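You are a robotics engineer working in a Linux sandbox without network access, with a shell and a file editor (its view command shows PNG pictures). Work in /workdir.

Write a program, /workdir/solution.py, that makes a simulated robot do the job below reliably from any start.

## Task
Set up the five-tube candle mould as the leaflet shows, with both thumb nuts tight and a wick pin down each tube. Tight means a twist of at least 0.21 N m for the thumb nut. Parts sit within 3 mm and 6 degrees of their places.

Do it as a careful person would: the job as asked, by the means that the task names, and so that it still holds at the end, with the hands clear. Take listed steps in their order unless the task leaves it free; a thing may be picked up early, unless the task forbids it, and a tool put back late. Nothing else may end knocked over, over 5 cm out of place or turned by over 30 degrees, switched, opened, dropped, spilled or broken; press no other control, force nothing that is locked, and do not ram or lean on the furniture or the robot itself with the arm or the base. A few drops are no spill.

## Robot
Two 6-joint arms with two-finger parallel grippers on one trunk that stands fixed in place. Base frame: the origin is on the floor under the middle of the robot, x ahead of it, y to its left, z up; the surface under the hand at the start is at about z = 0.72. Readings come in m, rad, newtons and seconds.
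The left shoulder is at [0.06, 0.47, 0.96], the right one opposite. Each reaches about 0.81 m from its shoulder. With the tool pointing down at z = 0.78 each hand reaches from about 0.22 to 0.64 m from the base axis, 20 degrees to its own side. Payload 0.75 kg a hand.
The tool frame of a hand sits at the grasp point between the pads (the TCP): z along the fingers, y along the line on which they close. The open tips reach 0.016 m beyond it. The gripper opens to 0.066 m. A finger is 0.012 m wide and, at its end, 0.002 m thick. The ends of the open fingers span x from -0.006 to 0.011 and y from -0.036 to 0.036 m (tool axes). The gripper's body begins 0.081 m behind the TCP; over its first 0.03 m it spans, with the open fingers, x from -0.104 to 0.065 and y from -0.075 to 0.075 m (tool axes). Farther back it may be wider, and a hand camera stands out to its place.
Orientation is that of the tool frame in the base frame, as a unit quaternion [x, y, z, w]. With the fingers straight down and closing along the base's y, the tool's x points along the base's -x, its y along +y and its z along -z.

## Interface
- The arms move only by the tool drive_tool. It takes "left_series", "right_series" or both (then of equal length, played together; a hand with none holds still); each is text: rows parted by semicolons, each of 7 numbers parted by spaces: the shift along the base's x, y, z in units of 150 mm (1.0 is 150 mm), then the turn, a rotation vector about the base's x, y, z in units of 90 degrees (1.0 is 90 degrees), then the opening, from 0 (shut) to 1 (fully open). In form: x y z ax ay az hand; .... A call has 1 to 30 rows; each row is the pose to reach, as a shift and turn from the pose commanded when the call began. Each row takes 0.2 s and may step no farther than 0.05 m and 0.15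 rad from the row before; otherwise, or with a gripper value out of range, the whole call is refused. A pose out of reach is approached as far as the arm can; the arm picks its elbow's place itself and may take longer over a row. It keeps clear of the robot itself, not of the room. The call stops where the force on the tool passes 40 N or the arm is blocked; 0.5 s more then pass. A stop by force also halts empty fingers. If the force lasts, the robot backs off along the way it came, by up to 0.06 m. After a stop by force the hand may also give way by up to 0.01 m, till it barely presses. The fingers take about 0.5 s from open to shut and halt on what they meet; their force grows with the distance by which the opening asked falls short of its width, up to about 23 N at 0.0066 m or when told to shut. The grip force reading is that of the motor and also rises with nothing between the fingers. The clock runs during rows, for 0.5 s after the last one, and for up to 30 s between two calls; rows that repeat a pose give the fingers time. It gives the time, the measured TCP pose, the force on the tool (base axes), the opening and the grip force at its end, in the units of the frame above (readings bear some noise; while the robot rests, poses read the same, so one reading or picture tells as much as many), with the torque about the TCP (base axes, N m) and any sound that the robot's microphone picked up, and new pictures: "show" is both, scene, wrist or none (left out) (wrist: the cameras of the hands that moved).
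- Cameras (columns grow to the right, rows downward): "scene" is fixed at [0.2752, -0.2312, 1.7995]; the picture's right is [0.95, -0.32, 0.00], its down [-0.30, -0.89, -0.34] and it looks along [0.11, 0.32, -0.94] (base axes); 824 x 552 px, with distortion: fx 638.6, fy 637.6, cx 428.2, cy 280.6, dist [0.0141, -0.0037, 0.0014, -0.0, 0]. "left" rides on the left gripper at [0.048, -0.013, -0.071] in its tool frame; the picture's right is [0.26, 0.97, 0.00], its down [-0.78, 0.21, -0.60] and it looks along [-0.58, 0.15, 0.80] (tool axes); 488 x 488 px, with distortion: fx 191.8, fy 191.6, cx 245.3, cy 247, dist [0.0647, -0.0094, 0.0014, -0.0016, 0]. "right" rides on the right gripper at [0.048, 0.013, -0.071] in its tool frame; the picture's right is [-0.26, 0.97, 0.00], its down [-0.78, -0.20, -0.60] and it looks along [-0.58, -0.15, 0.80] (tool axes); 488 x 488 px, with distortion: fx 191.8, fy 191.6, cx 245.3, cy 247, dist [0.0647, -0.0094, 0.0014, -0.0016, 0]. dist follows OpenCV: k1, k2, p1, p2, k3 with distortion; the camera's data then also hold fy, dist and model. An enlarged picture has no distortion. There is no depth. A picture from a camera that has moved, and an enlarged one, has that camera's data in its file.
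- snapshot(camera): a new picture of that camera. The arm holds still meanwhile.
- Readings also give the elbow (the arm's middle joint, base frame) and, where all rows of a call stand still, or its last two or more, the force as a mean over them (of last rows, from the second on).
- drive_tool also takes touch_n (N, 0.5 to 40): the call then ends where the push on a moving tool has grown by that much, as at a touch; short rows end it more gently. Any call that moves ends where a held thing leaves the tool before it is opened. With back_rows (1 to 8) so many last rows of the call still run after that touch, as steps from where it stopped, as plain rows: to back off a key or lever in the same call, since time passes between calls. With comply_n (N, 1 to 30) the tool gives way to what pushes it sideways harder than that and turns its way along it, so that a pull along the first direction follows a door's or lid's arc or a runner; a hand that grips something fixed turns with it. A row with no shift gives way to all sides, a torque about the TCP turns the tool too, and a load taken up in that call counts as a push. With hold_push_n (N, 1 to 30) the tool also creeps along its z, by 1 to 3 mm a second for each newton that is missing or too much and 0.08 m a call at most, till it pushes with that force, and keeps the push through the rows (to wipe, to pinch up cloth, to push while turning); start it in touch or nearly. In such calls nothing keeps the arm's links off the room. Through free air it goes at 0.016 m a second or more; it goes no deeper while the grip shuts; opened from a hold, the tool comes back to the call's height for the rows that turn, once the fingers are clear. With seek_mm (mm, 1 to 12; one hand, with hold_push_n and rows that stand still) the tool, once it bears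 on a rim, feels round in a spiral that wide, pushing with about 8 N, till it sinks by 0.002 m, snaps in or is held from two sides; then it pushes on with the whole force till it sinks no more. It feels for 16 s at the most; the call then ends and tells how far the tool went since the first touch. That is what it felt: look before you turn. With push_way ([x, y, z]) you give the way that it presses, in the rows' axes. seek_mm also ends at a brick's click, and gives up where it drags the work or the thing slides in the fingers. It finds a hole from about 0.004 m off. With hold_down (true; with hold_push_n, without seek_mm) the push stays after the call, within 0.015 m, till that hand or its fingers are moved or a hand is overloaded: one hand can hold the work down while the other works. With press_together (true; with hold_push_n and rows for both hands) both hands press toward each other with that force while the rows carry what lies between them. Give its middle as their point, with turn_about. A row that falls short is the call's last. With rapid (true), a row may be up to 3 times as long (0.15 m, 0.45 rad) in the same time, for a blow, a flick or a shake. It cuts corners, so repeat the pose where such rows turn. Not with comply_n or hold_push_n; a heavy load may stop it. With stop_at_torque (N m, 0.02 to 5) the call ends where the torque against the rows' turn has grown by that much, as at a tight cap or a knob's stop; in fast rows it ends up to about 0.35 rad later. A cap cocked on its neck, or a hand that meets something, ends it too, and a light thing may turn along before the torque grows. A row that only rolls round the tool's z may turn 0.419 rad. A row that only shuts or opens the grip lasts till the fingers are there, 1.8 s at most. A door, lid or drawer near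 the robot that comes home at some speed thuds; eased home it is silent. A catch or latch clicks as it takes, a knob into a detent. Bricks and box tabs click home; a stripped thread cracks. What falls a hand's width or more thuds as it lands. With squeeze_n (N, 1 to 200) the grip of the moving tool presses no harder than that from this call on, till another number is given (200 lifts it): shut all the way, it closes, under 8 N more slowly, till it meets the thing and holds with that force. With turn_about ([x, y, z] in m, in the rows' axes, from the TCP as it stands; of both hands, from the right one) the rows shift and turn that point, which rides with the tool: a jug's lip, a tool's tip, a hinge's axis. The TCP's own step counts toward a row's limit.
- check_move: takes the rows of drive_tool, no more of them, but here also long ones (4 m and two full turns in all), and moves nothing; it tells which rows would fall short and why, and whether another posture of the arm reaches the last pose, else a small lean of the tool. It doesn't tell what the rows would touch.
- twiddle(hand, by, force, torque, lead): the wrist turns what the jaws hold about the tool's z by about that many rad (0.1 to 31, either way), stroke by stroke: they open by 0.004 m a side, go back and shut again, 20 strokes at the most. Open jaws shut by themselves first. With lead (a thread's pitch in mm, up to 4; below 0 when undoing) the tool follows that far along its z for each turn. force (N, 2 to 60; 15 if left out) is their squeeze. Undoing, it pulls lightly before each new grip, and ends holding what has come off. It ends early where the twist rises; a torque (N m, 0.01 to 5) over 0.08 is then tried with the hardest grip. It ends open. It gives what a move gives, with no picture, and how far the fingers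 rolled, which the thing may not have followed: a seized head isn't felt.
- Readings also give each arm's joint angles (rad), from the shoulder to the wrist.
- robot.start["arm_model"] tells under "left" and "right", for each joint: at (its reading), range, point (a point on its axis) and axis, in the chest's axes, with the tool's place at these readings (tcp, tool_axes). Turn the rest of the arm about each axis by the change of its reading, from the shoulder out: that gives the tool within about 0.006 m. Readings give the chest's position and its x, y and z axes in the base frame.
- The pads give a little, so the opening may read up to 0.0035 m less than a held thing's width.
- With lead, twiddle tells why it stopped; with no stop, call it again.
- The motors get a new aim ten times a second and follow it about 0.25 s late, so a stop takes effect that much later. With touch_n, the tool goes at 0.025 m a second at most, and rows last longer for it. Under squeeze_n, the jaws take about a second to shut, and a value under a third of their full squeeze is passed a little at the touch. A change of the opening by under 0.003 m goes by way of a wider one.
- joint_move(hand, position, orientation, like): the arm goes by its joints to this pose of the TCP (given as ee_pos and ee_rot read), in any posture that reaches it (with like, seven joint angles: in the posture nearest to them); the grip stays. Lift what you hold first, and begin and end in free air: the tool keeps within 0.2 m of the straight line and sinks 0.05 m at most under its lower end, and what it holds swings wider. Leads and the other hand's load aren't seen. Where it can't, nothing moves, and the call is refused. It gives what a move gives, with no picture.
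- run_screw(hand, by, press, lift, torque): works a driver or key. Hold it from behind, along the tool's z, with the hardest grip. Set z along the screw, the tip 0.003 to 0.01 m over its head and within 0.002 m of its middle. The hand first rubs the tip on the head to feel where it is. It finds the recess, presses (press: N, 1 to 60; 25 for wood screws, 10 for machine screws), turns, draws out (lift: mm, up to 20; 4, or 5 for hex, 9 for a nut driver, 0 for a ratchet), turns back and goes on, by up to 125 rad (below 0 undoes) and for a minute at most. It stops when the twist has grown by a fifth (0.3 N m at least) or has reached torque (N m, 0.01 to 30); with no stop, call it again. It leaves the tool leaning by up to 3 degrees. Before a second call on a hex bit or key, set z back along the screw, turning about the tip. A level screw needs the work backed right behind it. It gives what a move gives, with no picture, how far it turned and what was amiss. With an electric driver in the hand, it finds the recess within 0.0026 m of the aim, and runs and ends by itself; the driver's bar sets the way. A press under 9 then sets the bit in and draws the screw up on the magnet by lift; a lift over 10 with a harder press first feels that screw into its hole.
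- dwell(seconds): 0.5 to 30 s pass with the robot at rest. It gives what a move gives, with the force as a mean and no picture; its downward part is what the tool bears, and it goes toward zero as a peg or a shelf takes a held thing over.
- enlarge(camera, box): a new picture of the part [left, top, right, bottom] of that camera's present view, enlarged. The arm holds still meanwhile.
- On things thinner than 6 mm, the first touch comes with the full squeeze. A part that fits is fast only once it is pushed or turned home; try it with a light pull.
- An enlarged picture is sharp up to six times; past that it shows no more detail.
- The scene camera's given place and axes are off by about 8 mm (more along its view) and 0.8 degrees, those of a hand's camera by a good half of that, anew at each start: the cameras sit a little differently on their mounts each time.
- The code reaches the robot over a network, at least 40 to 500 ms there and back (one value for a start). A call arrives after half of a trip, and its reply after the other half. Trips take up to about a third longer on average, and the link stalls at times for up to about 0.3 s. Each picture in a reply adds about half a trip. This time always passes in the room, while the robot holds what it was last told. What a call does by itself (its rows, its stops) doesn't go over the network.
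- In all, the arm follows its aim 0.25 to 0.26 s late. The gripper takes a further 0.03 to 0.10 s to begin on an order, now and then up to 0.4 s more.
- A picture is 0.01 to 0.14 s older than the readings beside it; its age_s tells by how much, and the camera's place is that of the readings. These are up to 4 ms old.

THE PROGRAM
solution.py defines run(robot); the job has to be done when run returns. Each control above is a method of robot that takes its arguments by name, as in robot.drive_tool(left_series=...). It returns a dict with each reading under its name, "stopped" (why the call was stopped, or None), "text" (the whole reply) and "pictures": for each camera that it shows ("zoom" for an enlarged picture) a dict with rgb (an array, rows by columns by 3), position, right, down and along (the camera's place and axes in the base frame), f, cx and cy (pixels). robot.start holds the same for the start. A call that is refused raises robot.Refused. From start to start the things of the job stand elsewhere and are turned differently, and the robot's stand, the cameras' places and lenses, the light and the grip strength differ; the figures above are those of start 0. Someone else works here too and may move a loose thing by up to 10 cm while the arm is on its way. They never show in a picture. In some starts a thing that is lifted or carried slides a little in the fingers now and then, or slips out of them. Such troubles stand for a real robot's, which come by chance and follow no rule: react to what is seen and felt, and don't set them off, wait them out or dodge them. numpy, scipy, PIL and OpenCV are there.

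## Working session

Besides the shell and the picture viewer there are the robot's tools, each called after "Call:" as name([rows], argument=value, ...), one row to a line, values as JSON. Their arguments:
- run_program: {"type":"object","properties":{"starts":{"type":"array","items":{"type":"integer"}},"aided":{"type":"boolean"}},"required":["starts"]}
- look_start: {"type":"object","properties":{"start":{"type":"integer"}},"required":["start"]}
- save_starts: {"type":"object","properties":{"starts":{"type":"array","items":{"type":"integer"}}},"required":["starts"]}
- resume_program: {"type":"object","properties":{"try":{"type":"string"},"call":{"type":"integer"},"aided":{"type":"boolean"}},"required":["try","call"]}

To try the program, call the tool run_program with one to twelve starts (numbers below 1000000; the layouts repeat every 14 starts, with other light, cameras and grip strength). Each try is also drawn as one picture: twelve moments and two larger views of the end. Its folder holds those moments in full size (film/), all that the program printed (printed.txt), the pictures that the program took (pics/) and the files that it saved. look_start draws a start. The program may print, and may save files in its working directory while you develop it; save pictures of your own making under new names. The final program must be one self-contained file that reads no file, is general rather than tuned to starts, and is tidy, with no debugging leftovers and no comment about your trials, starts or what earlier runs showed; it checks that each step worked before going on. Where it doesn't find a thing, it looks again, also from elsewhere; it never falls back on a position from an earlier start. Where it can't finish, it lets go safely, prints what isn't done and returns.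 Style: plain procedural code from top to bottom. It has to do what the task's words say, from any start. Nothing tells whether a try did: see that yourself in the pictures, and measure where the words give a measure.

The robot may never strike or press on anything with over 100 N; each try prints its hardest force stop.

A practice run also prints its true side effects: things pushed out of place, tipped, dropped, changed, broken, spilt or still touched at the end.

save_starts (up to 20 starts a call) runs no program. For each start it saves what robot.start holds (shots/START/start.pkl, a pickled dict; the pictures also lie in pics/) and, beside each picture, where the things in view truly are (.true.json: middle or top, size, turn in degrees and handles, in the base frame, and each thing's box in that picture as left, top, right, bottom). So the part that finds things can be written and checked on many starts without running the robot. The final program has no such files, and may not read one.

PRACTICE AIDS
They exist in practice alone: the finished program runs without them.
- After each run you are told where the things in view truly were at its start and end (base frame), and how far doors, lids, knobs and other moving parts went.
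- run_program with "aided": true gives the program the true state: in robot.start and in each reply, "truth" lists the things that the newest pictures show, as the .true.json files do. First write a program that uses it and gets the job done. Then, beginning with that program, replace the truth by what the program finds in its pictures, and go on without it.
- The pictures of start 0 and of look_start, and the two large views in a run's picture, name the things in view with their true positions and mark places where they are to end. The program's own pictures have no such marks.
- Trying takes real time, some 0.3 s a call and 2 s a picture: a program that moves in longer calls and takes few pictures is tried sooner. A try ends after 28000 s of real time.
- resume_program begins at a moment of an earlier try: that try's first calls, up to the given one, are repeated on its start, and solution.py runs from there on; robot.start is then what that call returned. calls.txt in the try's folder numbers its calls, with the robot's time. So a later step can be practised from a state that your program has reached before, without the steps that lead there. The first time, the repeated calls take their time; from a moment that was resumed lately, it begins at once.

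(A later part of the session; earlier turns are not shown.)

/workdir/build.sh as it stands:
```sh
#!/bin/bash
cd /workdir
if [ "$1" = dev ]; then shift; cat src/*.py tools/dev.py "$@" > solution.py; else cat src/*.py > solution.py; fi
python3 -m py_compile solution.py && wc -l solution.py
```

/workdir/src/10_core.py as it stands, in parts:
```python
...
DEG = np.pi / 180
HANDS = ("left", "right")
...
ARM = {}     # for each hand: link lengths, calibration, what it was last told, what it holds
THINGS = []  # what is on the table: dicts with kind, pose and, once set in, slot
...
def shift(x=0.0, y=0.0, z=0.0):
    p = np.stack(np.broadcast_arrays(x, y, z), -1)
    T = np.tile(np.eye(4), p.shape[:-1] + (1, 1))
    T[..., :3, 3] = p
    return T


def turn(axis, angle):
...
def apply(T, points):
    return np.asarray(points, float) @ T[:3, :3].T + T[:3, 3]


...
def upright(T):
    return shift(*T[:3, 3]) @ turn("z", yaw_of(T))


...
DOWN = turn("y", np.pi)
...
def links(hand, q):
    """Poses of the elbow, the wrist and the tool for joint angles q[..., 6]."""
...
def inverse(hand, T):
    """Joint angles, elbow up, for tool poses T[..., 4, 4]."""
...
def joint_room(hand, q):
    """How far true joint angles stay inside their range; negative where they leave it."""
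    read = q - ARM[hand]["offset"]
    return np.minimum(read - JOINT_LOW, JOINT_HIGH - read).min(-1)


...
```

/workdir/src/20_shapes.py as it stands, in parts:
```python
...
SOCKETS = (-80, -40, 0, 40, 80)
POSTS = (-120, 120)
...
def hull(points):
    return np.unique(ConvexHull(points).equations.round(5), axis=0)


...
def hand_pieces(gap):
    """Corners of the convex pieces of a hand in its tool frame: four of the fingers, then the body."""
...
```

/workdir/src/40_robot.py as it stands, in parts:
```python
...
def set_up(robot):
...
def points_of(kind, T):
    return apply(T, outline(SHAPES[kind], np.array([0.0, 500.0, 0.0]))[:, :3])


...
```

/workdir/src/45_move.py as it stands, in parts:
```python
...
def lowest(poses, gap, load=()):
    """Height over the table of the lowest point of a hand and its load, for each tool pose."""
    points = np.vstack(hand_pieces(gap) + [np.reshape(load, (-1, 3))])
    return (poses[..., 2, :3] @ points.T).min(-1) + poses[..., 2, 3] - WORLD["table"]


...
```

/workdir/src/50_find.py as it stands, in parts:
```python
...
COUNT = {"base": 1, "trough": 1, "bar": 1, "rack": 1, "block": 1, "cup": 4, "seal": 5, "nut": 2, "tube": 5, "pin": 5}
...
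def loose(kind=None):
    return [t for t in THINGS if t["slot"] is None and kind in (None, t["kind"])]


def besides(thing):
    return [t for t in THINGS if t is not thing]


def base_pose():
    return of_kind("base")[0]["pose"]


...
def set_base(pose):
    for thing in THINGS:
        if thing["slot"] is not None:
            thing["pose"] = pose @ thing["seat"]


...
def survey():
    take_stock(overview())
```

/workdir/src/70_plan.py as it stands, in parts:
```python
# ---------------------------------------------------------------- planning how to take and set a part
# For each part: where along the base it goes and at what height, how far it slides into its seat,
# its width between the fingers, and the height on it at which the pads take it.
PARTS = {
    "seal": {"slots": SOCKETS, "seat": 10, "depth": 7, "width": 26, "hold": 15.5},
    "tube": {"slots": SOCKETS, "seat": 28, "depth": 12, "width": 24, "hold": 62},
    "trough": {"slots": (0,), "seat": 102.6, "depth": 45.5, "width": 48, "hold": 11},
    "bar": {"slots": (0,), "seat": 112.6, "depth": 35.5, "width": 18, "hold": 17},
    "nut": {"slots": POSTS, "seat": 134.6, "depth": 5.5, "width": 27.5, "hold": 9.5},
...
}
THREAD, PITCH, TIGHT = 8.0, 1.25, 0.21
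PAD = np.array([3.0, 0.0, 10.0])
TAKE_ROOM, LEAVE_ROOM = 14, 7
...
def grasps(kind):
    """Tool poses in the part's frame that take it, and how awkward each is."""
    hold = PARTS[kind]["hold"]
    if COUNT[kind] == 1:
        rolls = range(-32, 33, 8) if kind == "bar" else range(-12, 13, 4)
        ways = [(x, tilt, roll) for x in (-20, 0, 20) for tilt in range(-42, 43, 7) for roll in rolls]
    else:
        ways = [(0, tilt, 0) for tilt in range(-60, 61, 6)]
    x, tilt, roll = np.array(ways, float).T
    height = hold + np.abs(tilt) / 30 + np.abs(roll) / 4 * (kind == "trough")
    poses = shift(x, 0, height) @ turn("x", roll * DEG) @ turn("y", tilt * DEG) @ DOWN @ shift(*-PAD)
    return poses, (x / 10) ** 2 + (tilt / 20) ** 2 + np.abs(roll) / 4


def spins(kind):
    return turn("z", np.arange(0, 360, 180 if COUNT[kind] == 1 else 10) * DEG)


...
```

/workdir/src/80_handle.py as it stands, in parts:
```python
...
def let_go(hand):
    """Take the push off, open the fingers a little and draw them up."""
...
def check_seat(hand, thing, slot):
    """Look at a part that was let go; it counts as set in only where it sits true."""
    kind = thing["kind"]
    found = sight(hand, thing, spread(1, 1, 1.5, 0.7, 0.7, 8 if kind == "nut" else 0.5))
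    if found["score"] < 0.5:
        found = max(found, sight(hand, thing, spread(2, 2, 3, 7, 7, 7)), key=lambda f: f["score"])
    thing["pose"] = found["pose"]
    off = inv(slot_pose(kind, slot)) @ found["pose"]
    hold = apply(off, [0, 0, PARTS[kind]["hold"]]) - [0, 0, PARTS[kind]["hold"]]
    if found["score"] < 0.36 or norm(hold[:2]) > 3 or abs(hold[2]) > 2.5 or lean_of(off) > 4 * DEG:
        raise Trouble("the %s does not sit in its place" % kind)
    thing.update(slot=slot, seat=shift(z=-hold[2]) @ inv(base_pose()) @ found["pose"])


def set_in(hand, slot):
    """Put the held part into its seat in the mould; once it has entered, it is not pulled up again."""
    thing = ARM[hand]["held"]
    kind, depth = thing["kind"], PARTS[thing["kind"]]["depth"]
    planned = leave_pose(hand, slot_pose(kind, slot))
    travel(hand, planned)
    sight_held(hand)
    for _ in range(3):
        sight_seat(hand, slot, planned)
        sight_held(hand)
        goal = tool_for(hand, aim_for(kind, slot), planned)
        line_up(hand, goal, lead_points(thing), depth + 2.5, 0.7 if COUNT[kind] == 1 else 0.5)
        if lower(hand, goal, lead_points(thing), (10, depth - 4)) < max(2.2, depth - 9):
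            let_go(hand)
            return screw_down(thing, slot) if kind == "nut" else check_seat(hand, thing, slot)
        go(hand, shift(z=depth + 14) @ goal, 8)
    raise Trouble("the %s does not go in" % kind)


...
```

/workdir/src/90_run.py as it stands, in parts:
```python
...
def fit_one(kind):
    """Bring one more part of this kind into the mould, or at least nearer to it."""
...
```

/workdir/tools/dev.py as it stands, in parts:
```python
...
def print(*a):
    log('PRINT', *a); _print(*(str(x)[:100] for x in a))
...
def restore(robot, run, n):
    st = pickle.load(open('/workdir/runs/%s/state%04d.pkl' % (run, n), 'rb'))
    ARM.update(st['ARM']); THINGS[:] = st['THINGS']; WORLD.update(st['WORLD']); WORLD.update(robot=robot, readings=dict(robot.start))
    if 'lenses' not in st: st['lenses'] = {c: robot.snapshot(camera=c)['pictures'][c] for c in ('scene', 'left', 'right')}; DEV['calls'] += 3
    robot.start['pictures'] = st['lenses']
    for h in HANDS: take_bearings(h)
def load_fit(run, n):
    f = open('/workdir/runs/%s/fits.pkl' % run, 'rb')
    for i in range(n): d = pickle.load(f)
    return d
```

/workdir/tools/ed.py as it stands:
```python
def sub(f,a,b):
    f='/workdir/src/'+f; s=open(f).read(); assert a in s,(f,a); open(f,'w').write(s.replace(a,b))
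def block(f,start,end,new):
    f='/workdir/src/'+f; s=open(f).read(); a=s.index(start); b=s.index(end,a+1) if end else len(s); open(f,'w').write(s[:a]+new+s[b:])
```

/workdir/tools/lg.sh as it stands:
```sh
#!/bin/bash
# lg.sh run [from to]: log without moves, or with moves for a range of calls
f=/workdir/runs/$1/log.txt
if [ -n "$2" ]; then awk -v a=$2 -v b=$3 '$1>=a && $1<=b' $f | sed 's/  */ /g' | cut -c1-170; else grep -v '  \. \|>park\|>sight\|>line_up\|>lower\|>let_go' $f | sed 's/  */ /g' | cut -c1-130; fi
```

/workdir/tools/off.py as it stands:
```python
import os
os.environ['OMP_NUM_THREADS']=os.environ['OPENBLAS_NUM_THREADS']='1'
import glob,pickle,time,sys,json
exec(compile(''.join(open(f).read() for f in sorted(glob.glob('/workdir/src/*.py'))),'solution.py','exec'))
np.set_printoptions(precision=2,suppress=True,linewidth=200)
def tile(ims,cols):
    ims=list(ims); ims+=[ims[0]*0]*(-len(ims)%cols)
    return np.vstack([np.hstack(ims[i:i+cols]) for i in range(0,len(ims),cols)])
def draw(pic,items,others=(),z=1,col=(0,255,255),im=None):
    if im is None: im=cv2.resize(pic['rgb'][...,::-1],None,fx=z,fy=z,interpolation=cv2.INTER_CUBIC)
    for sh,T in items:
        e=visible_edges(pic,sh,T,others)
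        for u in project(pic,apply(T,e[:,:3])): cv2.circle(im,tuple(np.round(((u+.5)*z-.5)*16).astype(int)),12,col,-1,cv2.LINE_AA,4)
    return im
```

View /workdir/v/a.jpg

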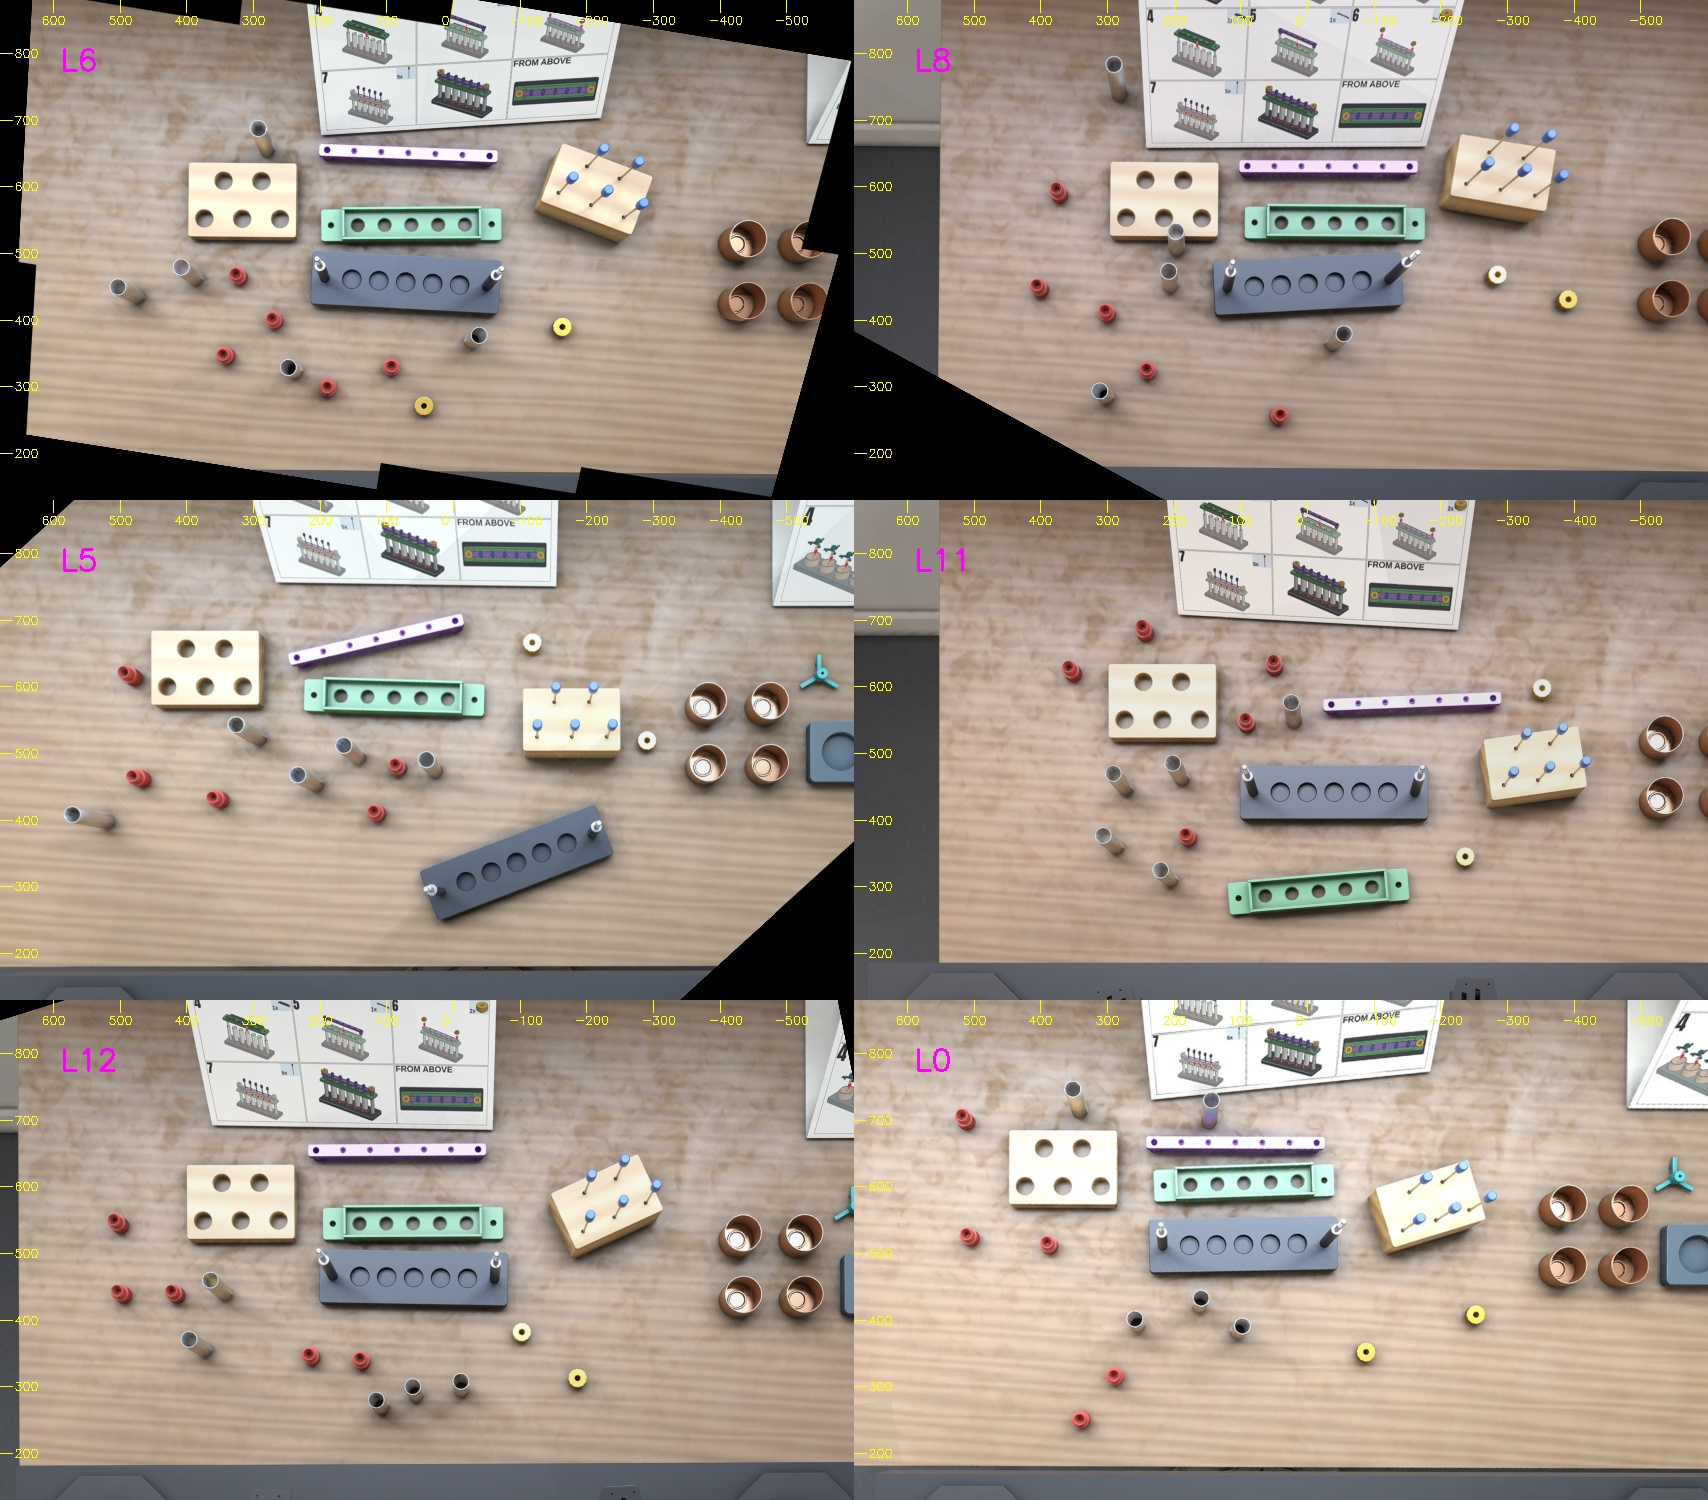

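```bash
cd /workdir && cat > tools/why.py <<'E'
exec(open('tools/off.py').read())
import types,copy
ST=pickle.load(open('shots/0/start.pkl','rb')); C=pickle.load(open('v/things.pkl','rb'))
def parts(hand,T,gap,things):
    pieces=hand_pieces(gap); out={}
    e,w,_=links(hand,inverse(hand,T)); e,w=e[:3,3],w[:3,3]
    for t in things:
        P=points_of(t['kind'],t['pose']); P=P[P[:,2]>725]; L=apply(inv(T),P)
        if norm(L,axis=1).min()>450: continue
        for i,s in enumerate(SOL): out['%s/p%d'%(t['kind'],i)]=min(out.get('%s/p%d'%(t['kind'],i),99),(L@s[:,:3].T+s[:,3]).max(1).min())
        al=np.clip((P-w)@(e-w)/norm(e-w)**2,0,1); out[t['kind']+'/fore']=min(out.get(t['kind']+'/fore',99),norm(P-w-np.outer(al,e-w),axis=1).min()-45)
    c=np.vstack(pieces); body=apply(T,c[c[:,2]<-65])-[0,0,720]
    out['leaf']=(max(660,T[0,3]+20)+.7*body[:,2]-body[:,0]).min(); out['table']=(body[:,2].min()-24)/2
    return sorted((round(v,1),k) for k,v in out.items())[:3]
for spec in sys.argv[1:]:
    L,kind,x,y=spec.split(','); s=[k for k in C if k%14==int(L)][0]
    set_up(types.SimpleNamespace(start=ST)); THINGS[:]=copy.deepcopy(C[s][0])
    th=min(loose(kind),key=lambda t:norm(t['pose'][:2,3]-[float(x),float(y)])); gap=PARTS[kind]['width']+TAKE_ROOM; SOL=[hull(p) for p in hand_pieces(gap)]
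    ways=np.array([(x,t,r) for x in (range(-100,101,20) if COUNT[kind]==1 else [0]) for t in range(-60,61,4) for r in range(-32,33,8)],float)
    G=shift(ways[:,0],0,PARTS[kind]['hold']+abs(ways[:,1])/30+abs(ways[:,2])/4*(kind!='bar'))@turn('x',ways[:,2]*DEG)@turn('y',ways[:,1]*DEG)@DOWN@shift(*-PAD)
    res=[]
    for hand in HANDS:
        for w,g in zip(ways,G):
            T=th['pose']@spins(kind)@g; room=joint_room(hand,inverse(hand,T))
            for j in np.flatnonzero(room>0.02):
                res.append((parts(hand,T[j],gap,besides(th)),hand,w,j,round(room[j],2),round(float(lowest(T[j],gap)),1)))
    res.sort(key=lambda r:-r[0][0][0]); print(spec,len(res)); seen=set()
    for r in res:
        k=abs(r[2][0]) if COUNT[kind]==1 else abs(r[2][2])
        if k not in seen: seen.add(k); print('  ',' '.join('%s %s'%p for p in r[0]),*r[1:])
E
python3 tools/why.py 6,bar,644,68 8,bar,0,0 0,bar,0,0 5,bar,0,0 5,trough,0,0 12,trough,0,0 6,trough,0,0 8,trough,0,0 0,trough,0,0 5,nut,662,-118 11,seal,629,50
```

```text
6,bar,644,68 223
   17.6 table 28.7 trough/p4 30.1 trough/p2 left [-100.    0.   24.] 1 0.03 3.6
   16.7 table 21.0 tube/p7 28.0 trough/p4 left [ 80.   4. -24.] 0 0.03 3.3
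   15.1 table 25.3 trough/p4 29.5 trough/p2 left [-60. -12.  24.] 1 0.03 3.0
   12.6 table 18.8 trough/p4 25.9 trough/p2 left [-40. -20.  24.] 1 0.02 2.7
   7.5 table 17.2 trough/p0 20.2 trough/p4 left [ 20.  12. -32.] 0 0.02 1.0
   3.3 table 10.5 trough/p4 16.6 trough/p0 left [  0.  24. -32.] 0 0.02 0.5
8,bar,0,0 313
   13.5 trough/p1 13.6 trough/p0 15.9 pin/p6 right [-100.   -4.  -24.] 0 0.06 3.1
   11.0 trough/p1 12.5 trough/p0 16.0 table right [-80.  -8. -24.] 0 0.04 2.9
   9.8 trough/p1 10.6 trough/p0 13.8 table right [-60. -16. -24.] 0 0.05 2.6
   8.7 trough/p1 8.9 trough/p0 11.0 table right [-40. -24. -24.] 0 0.04 2.4
   3.4 trough/p0 4.0 trough/p1 5.6 table right [-20. -20. -32.] 0 0.03 0.7
0,bar,0,0 287
   11.8 trough/p0 17.3 table 25.6 trough/p1 left [100.  20. -16.] 0 0.08 5.1
   6.1 trough/p2 7.0 table 14.3 rack/p6 left [-80. -36.  16.] 1 0.04 5.3
   0.1 trough/p0 7.2 tube/p2 7.6 tube/p3 left [ 60.   4. -24.] 0 0.02 4.0
   -1.0 trough/p0 5.8 tube/p3 6.8 tube/p2 left [ 40.  12. -24.] 0 0.03 3.4
   -2.0 trough/p2 3.9 tube/p1 4.2 tube/p0 left [-20. -24.  24.] 1 0.03 3.3
   -5.6 trough/p2 6.1 table 8.8 tube/p0 left [  0. -20.  32.] 1 0.05 1.6
5,bar,0,0 481
   11.0 trough/p2 21.4 table 25.2 trough/p3 left [-80. -20.   8.] 1 0.04 7.1
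   9.1 trough/p2 27.0 table 29.5 trough/p3 left [-100.  -12.    8.] 1 0.03 7.4
   7.3 trough/p2 15.3 table 17.3 trough/p3 left [-60. -28.   8.] 1 0.04 6.9
   6.0 trough/p2 8.3 trough/p3 9.8 table left [-20. -32.  16.] 1 0.03 4.6
   5.9 trough/p0 13.0 trough/p1 17.0 table left [ 40.  20. -16.] 0 0.03 4.4
   3.7 trough/p3 4.1 trough/p2 7.3 table left [  0. -32.  24.] 1 0.04 2.6
5,trough,0,0 1249
   13.7 tube/p5 15.2 tube/p2 15.6 tube/p4 left [ 40. -20.  16.] 1 0.03 -1.2
   13.5 bar/p0 16.3 tube/p3 17.2 tube/p6 left [-100.   -8.   16.] 1 0.28 -0.7
   13.1 tube/p3 15.3 bar/p0 15.7 tube/p6 left [-80. -20.  16.] 1 0.28 -1.2
   12.9 tube/p5 13.5 tube/p3 14.0 tube/p4 left [-20.   8.  24.] 1 0.02 -2.9
   11.3 bar/p0 13.0 tube/p4 14.1 tube/p2 left [-60. -16.   0.] 1 0.02 3.9
   11.2 tube/p5 17.0 table 17.4 tube/p1 left [  0.  -4. -24.] 0 0.03 -2.5
12,trough,0,0 1846
   6.0 base/p2 6.3 table 16.3 bar/p4 left [-60. -36. -16.] 1 0.03 -0.1
   5.8 base/p2 12.6 table 18.1 base/p4 left [-80. -28. -16.] 1 0.03 -0.1
   5.7 base/p2 6.3 table 15.1 rack/p6 left [-100.  -36.  -16.] 1 0.1 -0.1
   4.7 base/p2 8.9 base/p5 15.1 base/p4 left [-40. -24.  -8.] 1 0.04 2.2
   4.4 base/p2 9.3 base/p5 10.8 table left [-20. -32.  -8.] 1 0.04 2.2
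   3.7 base/p2 4.1 table 13.1 base/p5 left [  0. -40.  -8.] 1 0.02 2.2
6,trough,0,0 1877
   7.7 base/p2 9.0 table 17.9 base/p4 left [-60. -32. -16.] 1 0.02 -1.2
   6.9 base/p0 11.7 table 18.4 base/p4 left [80. 24. 16.] 0 0.03 -1.5
   6.8 base/p2 13.5 table 17.7 base/p5 left [-20. -28.  -8.] 1 0.03 1.2
   6.7 base/p2 15.1 table 18.4 base/p4 left [-100.  -24.  -16.] 1 0.06 -1.1
   6.7 base/p2 11.6 base/p5 16.6 table left [-40. -24.  -8.] 1 0.05 1.2
   5.2 base/p2 20.6 table 25.5 base/p3 left [  0. -20.   0.] 1 0.03 3.9
8,trough,0,0 1716
   13.1 base/p2 17.1 base/p4 17.1 base/p5 left [-100.  -24.    0.] 1 0.03 3.8
   10.2 base/p2 11.2 table 16.4 bar/p1 left [-80. -32.   0.] 1 0.02 3.7
   7.6 base/p0 10.7 pin/p6 12.8 block/p6 right [-60. -24.   8.] 0 0.04 1.2
   7.3 base/p0 10.2 table 11.5 pin/p8 right [-40. -32.   8.] 0 0.03 1.1
   4.4 base/p0 12.5 base/p5 16.5 table right [ 20. -24.  -8.] 0 0.03 1.2
   4.2 base/p0 8.7 base/p5 19.9 base/p1 right [  0. -16.  -8.] 0 0.02 1.4
0,trough,0,0 964
   8.1 base/p2 9.4 base/p5 11.6 bar/p0 left [-60.  -8.   8.] 1 0.04 2.2
   8.0 bar/p0 8.9 base/p4 10.3 base/p2 left [-100.  -12.    0.] 1 0.04 4.6
   7.4 base/p2 10.1 bar/p0 13.2 base/p5 left [-40. -16.   8.] 1 0.06 1.8
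   6.8 base/p2 9.0 bar/p0 18.9 tube/p4 left [-20. -20.   8.] 1 0.03 1.7
   6.4 bar/p2 8.9 base/p4 8.9 base/p5 left [80. 16.  0.] 0 0.03 4.1
   5.1 base/p2 6.4 bar/p0 10.4 table left [  0. -32.   8.] 1 0.03 1.5
5,nut,662,-118 520
   -5.5 pin/p8 -5.1 pin/p4 -4.7 pin/p5 right [  0. -24. -32.] 10 0.04 -0.6
   -5.6 pin/p8 -4.4 pin/p5 -0.9 block/p1 right [  0. -32. -16.] 6 0.03 0.3
   -6.7 pin/p8 -4.4 pin/p5 -2.3 pin/p4 right [  0. -28. -24.] 7 0.05 -0.3
   -7.3 table -6.7 block/p6 -6.4 pin/p4 right [  0. -52.   8.] 5 0.04 1.8
   -15.6 pin/p8 -10.0 table -9.7 pin/p4 right [  0. -56.   0.] 5 0.03 3.2
11,seal,629,50 379
   9.6 seal/p6 9.6 table 10.9 tube/p3 left [  0. -32. -24.] 0 0.04 5.6
   9.0 table 13.2 seal/p2 13.3 seal/p4 left [  0. -20.  32.] 27 0.02 5.4
   5.5 tube/p4 7.9 table 9.7 tube/p2 left [  0. -36. -16.] 34 0.03 6.1
   3.2 table 6.4 tube/p4 7.0 seal/p6 left [  0. -44.   0.] 31 0.04 8.2
   2.3 table 4.4 seal/p6 6.2 tube/p4 left [  0. -44.  -8.] 32 0.05 7.1
```

```bash
cd /workdir && python3 - <<'E'
exec(open('tools/ed.py').read())
sub('70_plan.py','for x in (-20, 0, 20) for tilt in range(-42, 43, 7) for roll in rolls]','for x in range(-80, 81, 20) for tilt in range(-42, 43, 7) for roll in rolls]')
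sub('70_plan.py','return poses, (x / 10) ** 2 +','return poses, (x / (18 if kind == "bar" else 12)) ** 2 +')
E
cat > exp/e6.py <<'E'
def main(robot):
    restore(robot,'013_start7',505); hand='right'; slot=-120
    d=load_fit('013_start7',117); thing=min(loose('nut'),key=lambda t:-norm(t['pose'][:2,3]-[654,-294]))
    thing['in_hand']=inv(d['pic']['tool'])@d['result']['pose']; ARM[hand].update(held=thing,gap=0,parked=False,slack=np.array([0,1,1,0,-1,0.]))
    set_base(upright(load_fit('013_start7',116)['result']['pose']))
    let_go(hand); thing.update(slot=slot,seat=inv(base_pose())@thing['pose'])
    survey()
    for i in range(3): fit_one('pin')
E
./build.sh dev exp/e6.py; (python3 tools/t_plan.py 0 0 3 5 6 8 12 > /tmp/plan.txt 2>&1 &)
```

```text
1588 solution.py
```

Call:
resume_program(try="013_start7", call=533, aided=true)

```text
start 7: the program ran to its end; ended at 1116 s after 159 calls; force stops 0; side effects: none; picture: runs/016_start7/film.png
truly, at the start (base frame, m): mould base middle [0.333, -0.079, 0.794], turned -60.0 degrees; tip seal middle [0.307, 0.254, 0.735], turned 48.0 degrees; mould tube middle [0.606, 0.334, 0.76], turned -163.0 degrees; wick pin middle [0.499, -0.218, 0.785], turned -97.0 degrees; tip seal middle [0.265, 0.337, 0.735], turned -6.0 degrees; mould tube middle [0.423, 0.114, 0.76], turned -15.0 degrees; wick pin middle [0.493, -0.268, 0.785], turned -97.0 degrees; tip seal middle [0.341, 0.109, 0.735], turned 95.0 degrees; mould tube middle [0.554, 0.386, 0.76], turned 88.0 degrees; wick pin middle [0.487, -0.318, 0.785], turned -97.0 degrees; tip seal middle [0.467, 0.294, 0.735], turned -28.0 degrees; mould tube middle [0.454, 0.188, 0.76], turned -174.0 degrees; wick pin middle [0.546, -0.25,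 0.785], turned -97.0 degrees; tip seal middle [0.238, 0.142, 0.735], turned 179.0 degrees; mould tube middle [0.391, 0.23, 0.76], turned -125.0 degrees; wick pin middle [0.539, -0.299, 0.785], turned -97.0 degrees
truly, at the end (base frame, m): mould base middle [0.333, -0.079, 0.794], turned -60.0 degrees; tip seal middle [0.334, -0.079, 0.745], turned -171.0 degrees; mould tube middle [0.314, -0.045, 0.788], turned 144.0 degrees; wick pin middle [0.294, -0.01, 0.81], turned -67.0 degrees; tip seal middle [0.294, -0.01, 0.745], turned 34.0 degrees; mould tube middle [0.374, -0.148, 0.788], turned 44.0 degrees; wick pin middle [0.488, -0.269, 0.785], turned -79.0 degrees; tip seal middle [0.374, -0.148, 0.745], turned 9.0 degrees; mould tube middle [0.294, -0.01, 0.788], turned 38.0 degrees; wick pin middle [0.313, -0.045, 0.81], turned -72.0 degrees; tip seal middle [0.314, -0.044, 0.745], turned -38.0 degrees; mould tube middle [0.354, -0.114, 0.788], turned -174.0 degrees; wick pin middle [0.538, -0.249, 0.785], turned -121.0 degrees; tip seal middle [0.354, -0.113, 0.745], turned -92.0 degrees; mould tube middle [0.334, -0.079, 0.788], turned -144.0 degrees; wick pin middle [0.333, -0.079, 0.81], turned -84.0 degrees
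thing, slot) if kind == "nut" else check_seat(hand, thing, slot)
                                                         ~~~~~~~~~~^^^^^^^^^^^^^^^^^^^
  File "solution.py", line 1530, in g
    try: r = f(*a, **k)
             ~^^^^^^^^^
  File "solution.py", line 1352, in check_seat
    raise Trouble("the %s does not sit in its place" % kind)
<run_path>.Trouble: the pin does not sit in its place

real 274 cpu 10 sim 1115
```

```bash
cd /workdir; cat /tmp/plan.txt; tools/lg.sh 016_start7 | grep -v THING; tools/lg.sh 016_start7 14 62
```

```text
L3: | seal l12/20/2 l18/9/2 l30/9/2 l30/15/2 r18/3/20v(285,-200) r24/16/2 | tube r32/1/13v(290,-230) r6/20/10 l12/20/9 l24/20/20 l30/20/7 l42/20/6 | trough r29/8/13 | bar r7/19/4 | nut r24/11/8[r tilt 0 span 280] l18/20/8[l tilt 0 span 280] | pin r31/16/2@80 r24/17/2@40 r18/13/4@0 r12/20/5@-40 r0/20/3@-80 t 30
L6: | seal l0/14/2 l0/17/2 l6/15/2 l24/12/2 l24/13/2 | tube l31/11/11v(295,365) l0/20/20 l0/20/9 l12/20/20 r18/16/9 l24/20/9 | trough l28/4/15 | bar l0/20/4 | nut l0/10/8[l tilt 0 span 280] r6/11/8[r tilt 0 span 280] | pin r54/20/3@80 r48/15/3@40 r43/12/3@0 r31/12/2@-40 r25/20/2@-80 t 37
L0: | seal l0/20/2 l6/20/2 l12/9/2 l24/10/2 l24/16/2 | tube l29/6/10v(280,30) l33/8/9v(445,375) l6/18/17 l12/20/7 l24/20/15 l30/20/9 l42/20/6 | trough l7/10/16 | bar l14/20/4 | nut l18/20/8[l tilt 0 span 280] r24/13/7[r tilt 30 span 110] | pin r43/20/3@-40 l30/6/5@80 r60/15/2@40 r54/20/2@0 r42/18/3@-40 r37/20/3@-80 t 23
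L5: | seal l6/20/2 l18/18/2 l30/15/2 l6/10/15v(395,45) r24/12/2 l6/9/15v(395,45) r24/12/2 | tube l38/5/8v(325,195) l6/20/10 l12/20/7 l24/20/9 r30/20/11 l30/20/7 | trough l29/13/15 | bar l21/20/4 | nut r6/9/8[r tilt 0 span 280] !! no hand can bring the nut to its place XX [ 662. -118.] | pin r1/13/3@80 r7/15/3@40 r13/16/5@0 r12/20/5@-40 r19/20/5@-80 t 35
L8: | seal l6/20/2 l12/20/2 r18/9/1 l18/18/2 l24/16/2 | tube r35/3/9v(325,-195) r36/9/10v(295,130) r6/20/10 l0/20/10 l18/20/20 l30/20/8 l42/20/20v(295,-15) l12/20/7 | trough r21/17/15 | bar l14/8/4 | nut r0/20/8[r tilt 0 span 280] r36/7/5[l tilt 0 span 280] | pin r43/9/3@80 r31/10/2@40 r25/10/2@0 r19/20/2@-40 r19/20/5@-80 t 27
L12: | seal l0/20/2 l6/12/2 l12/18/2 l24/16/2 l24/12/2 | tube l28/2/7v(360,270) l0/20/9 l0/20/16 l12/11/10 l18/10/9 r18/17/9 | trough l7/20/15 | bar l36/10/10v(360,295) l7/20/4 | nut r6/20/8[r tilt 0 span 280] l24/12/8[l tilt 0 span 280] | pin r54/20/3@80 r49/20/3@40 r37/14/2@0 r31/19/2@-40 r25/20/4@-80 t 47
 6 892.4 >survey
 16 896.3 STEP pin
 16 896.3 >take right pin@[ 502. -225. 724.] [ 504.2 -224.3 848.2]/1
 19 908.3 fit f001 score 0.61 n 93 d [-0.7 0. 0.2 0.5 0. 0. ]
 21 910.3 fit f002 score 0.59 n 97 d [ 1.1 0.7 -0.5 0.2 -0.6 -0. ]
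 28 920.3 fit f003 score 0.64 n 84 d [-0.7 -1. -0.7 -0.5 0.4 -0. ]
 28 920.3 >set_in right 80
 31 926.3 fit f004 score 0.64 n 80 d [ 1.7 0.5 -0.8 0.1 -0.5 -0. ]
 33 927.6 fit f005 score 0.57 n 494 d [ 0.2 -1. 0.2 -0.1 -0. 0.2]
 34 927.6 fit f006 score 0.64 n 80 d [-0.5 -0.2 -0.6 -0.2 0.5 -0. ]
 60 969.7 <lower -3.19
 63 974.1 >check_seat right pin@[299. -14. 748.] 80
 64 974.1 fit f007 score 0.48 n 54 d [-0.3 -0.1 1. 0.1 -0.1 -0. ]
 65 974.1 fit f008 score 0.57 n 56 d [-0.1 -0.1 1.9 0.2 -0.6 0.2]
 65 974.1 STEP pin
 65 974.1 >take right pin@[ 489. -324. 724.] [ 490.8 -323.9 848.4]/1
 69 982.4 fit f009 score 0.59 n 95 d [-1. 0.1 0. 0.3 -0.2 0. ]
 71 984.5 fit f010 score 0.60 n 97 d [ 1.3 0.1 -0.4 0. -0.6 -0. ]
 78 994.5 fit f011 score 0.70 n 82 d [-2.2 -2.2 -0.6 -1.1 1.4 -0. ]
 78 994.5 >set_in right 40
 81 1000.6 fit f012 score 0.67 n 81 d [-0.5 0. -0.6 -0. 0.5 -0. ]
 83 1002.1 fit f013 score 0.48 n 630 d [-0.3 -0.1 0.1 0. -0. 0.2]
 84 1002.1 fit f014 score 0.67 n 81 d [-0.3 0. -0.3 0. 0.2 -0. ]
 101 1032.4 <lower -3.89
 104 1036.8 >check_seat right pin@[319. -49. 747.] 40
 105 1036.8 fit f015 score 0.49 n 52 d [-0.4 -0.1 0.5 0.1 -0.3 0. ]
 106 1036.8 fit f016 score 0.54 n 54 d [-0.4 0.2 1.9 0.3 -0.8 0.4]
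 106 1036.8 STEP pin
 106 1036.8 >take right pin@[ 542. -306. 724.] [ 543.4 -305.8 848.2]/1
 110 1044.5 fit f017 score 0.60 n 91 d [-5.5 -0.7 -0.5 -0.2 -0.9 -0. ]
 112 1046.5 fit f018 score 0.56 n 97 d [-0. 0.3 -0.6 0.1 -0.1 0. ]
 120 1057.3 fit f019 score 0.55 n 79 d [-1.4 -1.7 0.2 -1. 1. 0. ]
 120 1057.3 >set_in right 0
 123 1063.2 fit f020 score 0.64 n 80 d [ 0.1 0.8 -0.2 0.3 0.2 0. ]
 125 1064.6 fit f021 score 0.50 n 797 d [ 0.2 0.1 0.3 -0.1 -0.1 -0.1]
 126 1064.6 fit f022 score 0.64 n 79 d [-0.9 -0.1 -0.3 -0.1 0.5 -0. ]
 155 1111.1 <lower -2.65
 158 1115.3 >check_seat right pin@[338. -84. 748.] 0
 159 1115.3 fit f023 score 0.58 n 54 d [-0. -0.1 0. 0.1 0.1 -0. ]
 159 1115.3 Traceback (most recent call last):
 File "solution.py", line 1566, in run
 try: globals().get('main', _run)(robot)
 ~~~~~~~~~~~~~~~~~~~~~~~~~~~^^^^^^^
 File "solution.py", line 1588, in main
 for i in range(3): fit_one('pin')
 ~~~~~~~^^^^^^^
 File "solution.py", line 1562, in fit_one
 return _fit_one(*a)
 File "solution.py", line 1468, in fit_one
 return set_in(way["hand"], slot)
 File "solution.py", line 1530, in g
 try: r = f(*a, **k)
 ~^^^^^^^^^
 File "solution.py", line 1370, in set_in
 return screw_down(thing, slot) if kind == "nut" else check_seat(hand, thing, slot)
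 ~~~~~~~~~~^^^^^^^^^^^^^^^^^^^
 File "solution.py", line 1530, in g
 try: r = f(*a, **k)
 ~^^^^^^^^^
 File "solution.py", line 1352, in check_seat
 raise Trouble("the %s does not sit in its place" % kind)
<run_path>.Trouble: the pin does not sit in its place

 159 1115.3 CAL left [ 0.04 0.11 -0.12 1.7 -2.69 0.06] [ 2.05 1.96 -1.83 0.09 -0. -0.01]
 159 1115.3 CAL right [ 0.45 0.43 -0.28 -3.66 0.4 1.67] [-0.57 -7.57 11.17 0.27 -0.31 0.09]
 16 896.3 STEP pin
 16 896.3 >take right pin@[ 502. -225. 724.] [ 504.2 -224.3 848.2]/1
 16 896.3 >park left
 17 907.4 . dr r [ 504.8 -226.2 912.8] e [ 0.7 -1.9 1.3] [-0.3 0.2 -0. ] F [-5. -3. -0.] Mz 0.0 g 26.8 f 0 
 18 908.3 . dr r [ 504.8 -224.7 899.8] e [ 0.7 -0.4 1.6] [-0. -0. -0.5] F [1. 0. 2.] Mz 0.1 g 26.8 f 0 
 19 908.3 fit f001 score 0.61 n 93 d [-0.7 0. 0.2 0.5 0. 0. ]
 20 910.3 . dr r [ 503.2 -224.3 870.1] e [-0.3 0.9 -0.3] [ 0.3 -0.4 -0.1] F [0. 0. 3.] Mz -0.07 g 26.8 f 0 
 21 910.3 fit f002 score 0.59 n 97 d [ 1.1 0.7 -0.5 0.2 -0.6 -0. ]
 21 910.3 >line_up right [ 503.4 -224.8 847.9]/1 ([ 3. 0. 10.]) 0 1.00
 22 912.2 . dr r [ 502.8 -224.1 857.6] e [-0.6 0.7 -0.3] [-0. 0.4 0.2] F [2. 1. 3.] Mz -0.14 g 26.8 f 0 
 23 914.0 . dr r [ 503.1 -224.1 847.6] e [-0.2 0.5 -1.3] [0.1 0.2 0.1] F [0. 1. 4.] Mz -0.1 g 26.8 f 0 
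 24 915.4 . dr r [ 503.8 -224.2 847.1] e [ 0.5 0.4 -1.7] [-0. -0. 0.1] F [ 0. -0. 5.] Mz 0.01 g 11.8 f 33 
 25 916.9 . dr r [ 502. -225.3 861.8] e [-1.4 -0.4 -1.1] [-0.2 0.2 0. ] F [ 2. 2. -4.] Mz 0.1 g 11.8 f 33 
 26 918.6 . dr r [ 504.6 -224.5 882.6] e [ 1.2 0.3 -0.3] [ 0. -0.2 0.1] F [ 5. 3. -4.] Mz -0.09 g 11.8 f 33 
 27 920.3 . dr r [ 502.5 -225.6 902.5] e [-0.9 -0.7 -0.4] [ 0. -0.1 -0.1] F [ 0. 0. -5.] Mz 0.05 g 11.8 f 34 
 27 920.3 >sight_held right
 28 920.3 fit f003 score 0.64 n 84 d [-0.7 -1. -0.7 -0.5 0.4 -0. ]
 28 920.3 >set_in right 80
 29 922.9 . dr r [ 501.9 -226.2 1014.7] e [-0.6 -0.6 0.6] [ 0.1 0.4 -0.3] F [-14. -7. -5.] Mz 0.02 g 11.8 f 33 
 30 926.3 . dr r [ 300.4 -12.7 1015. ] e [ 1.4 -0.2 1. ] [-0. -0.1 -0. ] F [ -7. -12. -4.] Mz -0.06 g 11.8 f 33 
 30 926.3 >sight_held right
 31 926.3 fit f004 score 0.64 n 80 d [ 1.7 0.5 -0.8 0.1 -0.5 -0. ]
 31 926.3 >sight_seat right 80 [299. -12.5 874.8]/1
 32 927.6 . dr r [ 298.1 -11.3 1005.1] e [-1.2 1.4 2.5] [0.2 0. 0.1] F [ 7. 13. 3.] Mz 0.08 g 11.8 f 33 
 32 927.6 >sight_mould right [298.2 -14.7 855.5]/0
 33 927.6 fit f005 score 0.57 n 494 d [ 0.2 -1. 0.2 -0.1 -0. 0.2]
 33 927.6 >sight_held right
 34 927.6 fit f006 score 0.64 n 80 d [-0.5 -0.2 -0.6 -0.2 0.5 -0. ]
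 34 927.6 >line_up right [299.2 -12.7 876.5]/1 [[ 0.36 -0.78 125.77]] 107.50 0.50
 35 930.1 . dr r [298.9 -12.5 991.8] e [-0.4 0.2 -2.2] [-0.3 0. 0.1] F [ 6. 14. 2.] Mz -0.01 g 11.8 f 34 
 36 931.7 . dr r [299.3 -12.1 985.5] e [0.3 0.1 0.8] [ 0.2 -0.1 -0. ] F [ 6. 11. 2.] Mz 0.05 g 11.8 f 34 
 37 932.6 . dr r [299.6 -11.9 984.2] e [ 0.4 0.4 -0.5] [ 0.1 -0.1 -0. ] F [ 7. 14. 3.] Mz 0.05 g 11.8 f 32 
 38 933.5 . dr r [299.1 -13. 982.6] e [-0.1 -0.7 -1.6] [-0. -0. -0.] F [ 8. 16. 3.] Mz 0.01 g 11.8 f 33 
 39 934.4 . dr r [299. -13.2 982.8] e [-0. -0.5 0.2] [-0.1 -0. -0. ] F [ 2. 5. -1.] Mz 0.02 g 11.8 f 33 
 40 935.4 . dr r [299.1 -13.2 983. ] e [ 0.1 -0.5 0.2] [-0.1 -0. -0. ] F [ 3. 5. -1.] Mz 0.05 g 11.8 f 33 
 41 936.3 . dr r [297.6 -12.5 983.1] e [-1.4 0.2 0.1] [0.1 0.3 0.1] F [ 0. 1. -2.] Mz -0.06 g 11.8 f 33 
 42 937.2 . dr r [298.9 -13.2 983.4] e [ 0.2 -0.5 0.3] [-0.1 0. -0.1] F [ 1. 2. -3.] Mz 0.11 g 11.8 f 33 
 42 937.2 >lower right [299.2 -12.7 876.5]/1 [[ 0.36 -0.78 125.77]] (10 101)
 43 938.8 . dr r [299.9 -11.4 983.6] e [0.9 1.5 4.3] [ 0.4 -0.2 -0. ] F [4. 8. 1.] Mz 0.07 g 11.8 f 33 
 44 942.0 . dr r [299.2 -12.3 980.2] e [-0.8 -0.9 -3.4] [-0.2 0.2 0.1] F [ 2. 6. -0.] Mz -0.06 g 11.8 f 33 
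 45 943.5 . dr r [300.8 -12.3 979.9] e [1.7 0.5 3.7] [ 0.2 -0.5 -0. ] F [5. 8. 2.] Mz 0.08 g 11.8 f 33 
 46 944.4 . dr r [301. -11.8 978.3] e [0.2 0.5 0.7] [ 0.2 -0.1 0. ] F [ 5. 10. 2.] Mz 0.08 g 11.8 f 33 
 47 947.6 . dr r [300.6 -12.7 974.6] e [-0.5 -0.9 -3.7] [-0.2 0.3 -0.1] F [ 2. 6. -1.] Mz -0.06 g 11.8 f 33 
 48 949.5 . dr r [299.8 -12.5 962.1] e [ 0.3 0.5 -0.4] [0. 0. 0.1] F [-1. 0. 2.] Mz -0.07 g 11.8 f 33 
 49 951.5 . dr r [299.9 -13. 950.5] e [ 0.4 -0.2 0.4] [-0.1 -0. -0. ] F [-1. -0. 3.] Mz -0.04 g 11.8 f 33 
 50 953.4 . dr r [300.1 -12.6 936.8] e [ 0.2 0.4 -1.6] [-0.2 0.1 0.1] F [-2. -2. 2.] Mz -0.1 g 11.8 f 33 
 51 955.3 . dr r [299.6 -13. 925.8] e [-0.4 -0.4 1. ] [ 0.2 -0.1 -0. ] F [-0. 3. 4.] Mz -0.07 g 11.8 f 33 
 52 957.3 . dr r [299.7 -12.8 915.3] e [0.1 0.2 1.5] [-0. 0.1 -0. ] F [2. 1. 3.] Mz 0.07 g 11.8 f 33 
 53 958.8 . dr r [299.5 -12.9 911.3] e [-0.2 -0.1 -0.1] [-0. 0. 0.] F [1. 1. 3.] Mz 0.06 g 11.8 f 33 
 54 960.7 . dr r [299.7 -12.8 899.5] e [0.2 0.1 0.2] [-0.1 0. -0. ] F [1. 2. 3.] Mz 0.03 g 11.8 f 33 
 55 962.6 . dr r [299.7 -12.6 886.1] e [-0. 0.2 -1.5] [-0.1 0.1 -0. ] F [0. 1. 3.] Mz 0.01 g 11.8 f 33 
 56 964.1 . dr r [299.7 -12.6 882.1] e [ 0. -0. -0.] [ 0.1 -0. 0. ] F [1. 3. 2.] Mz -0.05 g 11.8 f 33 
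 57 965.7 . dr r [299.6 -12.6 878.5] e [-0.1 -0.1 0.4] [-0. 0. 0.] F [0. 2. 4.] Mz -0.06 g 11.8 f 33 
 58 967.2 . dr r [299.6 -12.4 875.3] e [-0.1 0.2 0.9] [-0. 0.1 -0. ] F [0. 0. 2.] Mz -0.03 g 11.8 f 33 
 59 968.7 . dr r [299.9 -12.2 873.3] e [0.4 0.2 1.9] [ 0.1 -0.1 -0. ] F [ 2. 8. 10.] Mz -0.05 g 11.8 f 33 
 60 969.7 . dr r [299.9 -12.2 873.3] e [-0. 0. 3.2] [ 0.1 -0.1 -0. ] F [ 3. 5. 12.] Mz -0.04 g 11.8 f 33 
 60 969.7 <lower -3.19
 60 969.7 >let_go right
 61 970.6 . dr r [300.1 -12. 873.4] e [ 0.2 0.2 -1.8] [ 0.1 -0. 0. ] F [ 0. 1. -2.] Mz -0.06 g 11.8 f 33 
 62 971.9 . dr r [300.3 -11.7 873.8] e [ 0.4 0.5 -1.5] [ 0.2 -0.1 0. ] F [-1. 1. -2.] Mz -0.04 g 19.7 f 0 
```

```bash
cd /workdir && python3 - <<'E'
exec(open('tools/ed.py').read())
block('70_plan.py','# For each part','THREAD, PITCH','''# For each part: where along the base it goes and at what height, how far it slides into its seat and how
# well it must be lined up for that, its width between the fingers, and the height at which the pads take it.

PARTS = {
    "seal": {"slots": SOCKETS, "seat": 10, "depth": 7, "play": 0.5, "width": 26, "hold": 15.5},
    "tube": {"slots": SOCKETS, "seat": 28, "depth": 12, "play": 0.5, "width": 24, "hold": 62},
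    "trough": {"slots": (0,), "seat": 102.6, "depth": 45.5, "play": 0.7, "width": 48, "hold": 11},
    "bar": {"slots": (0,), "seat": 112.6, "depth": 35.5, "play": 0.7, "width": 18, "hold": 17},
    "nut": {"slots": POSTS, "seat": 134.6, "depth": 5.5, "play": 0.5, "width": 27.5, "hold": 9.5},
    "pin": {"slots": SOCKETS, "seat": 28.6, "depth": 106, "play": 0.9, "width": 13, "hold": 114},
}
''')
sub('80_handle.py','depth + 2.5, 0.7 if COUNT[kind] == 1 else 0.5)','depth + 2.5, PARTS[kind]["play"])')
sub('80_handle.py','or abs(hold[2]) > 2.5 or','or not -5 < hold[2] < 2.5 or')
E
./build.sh dev
```

```text
1580 solution.py
```

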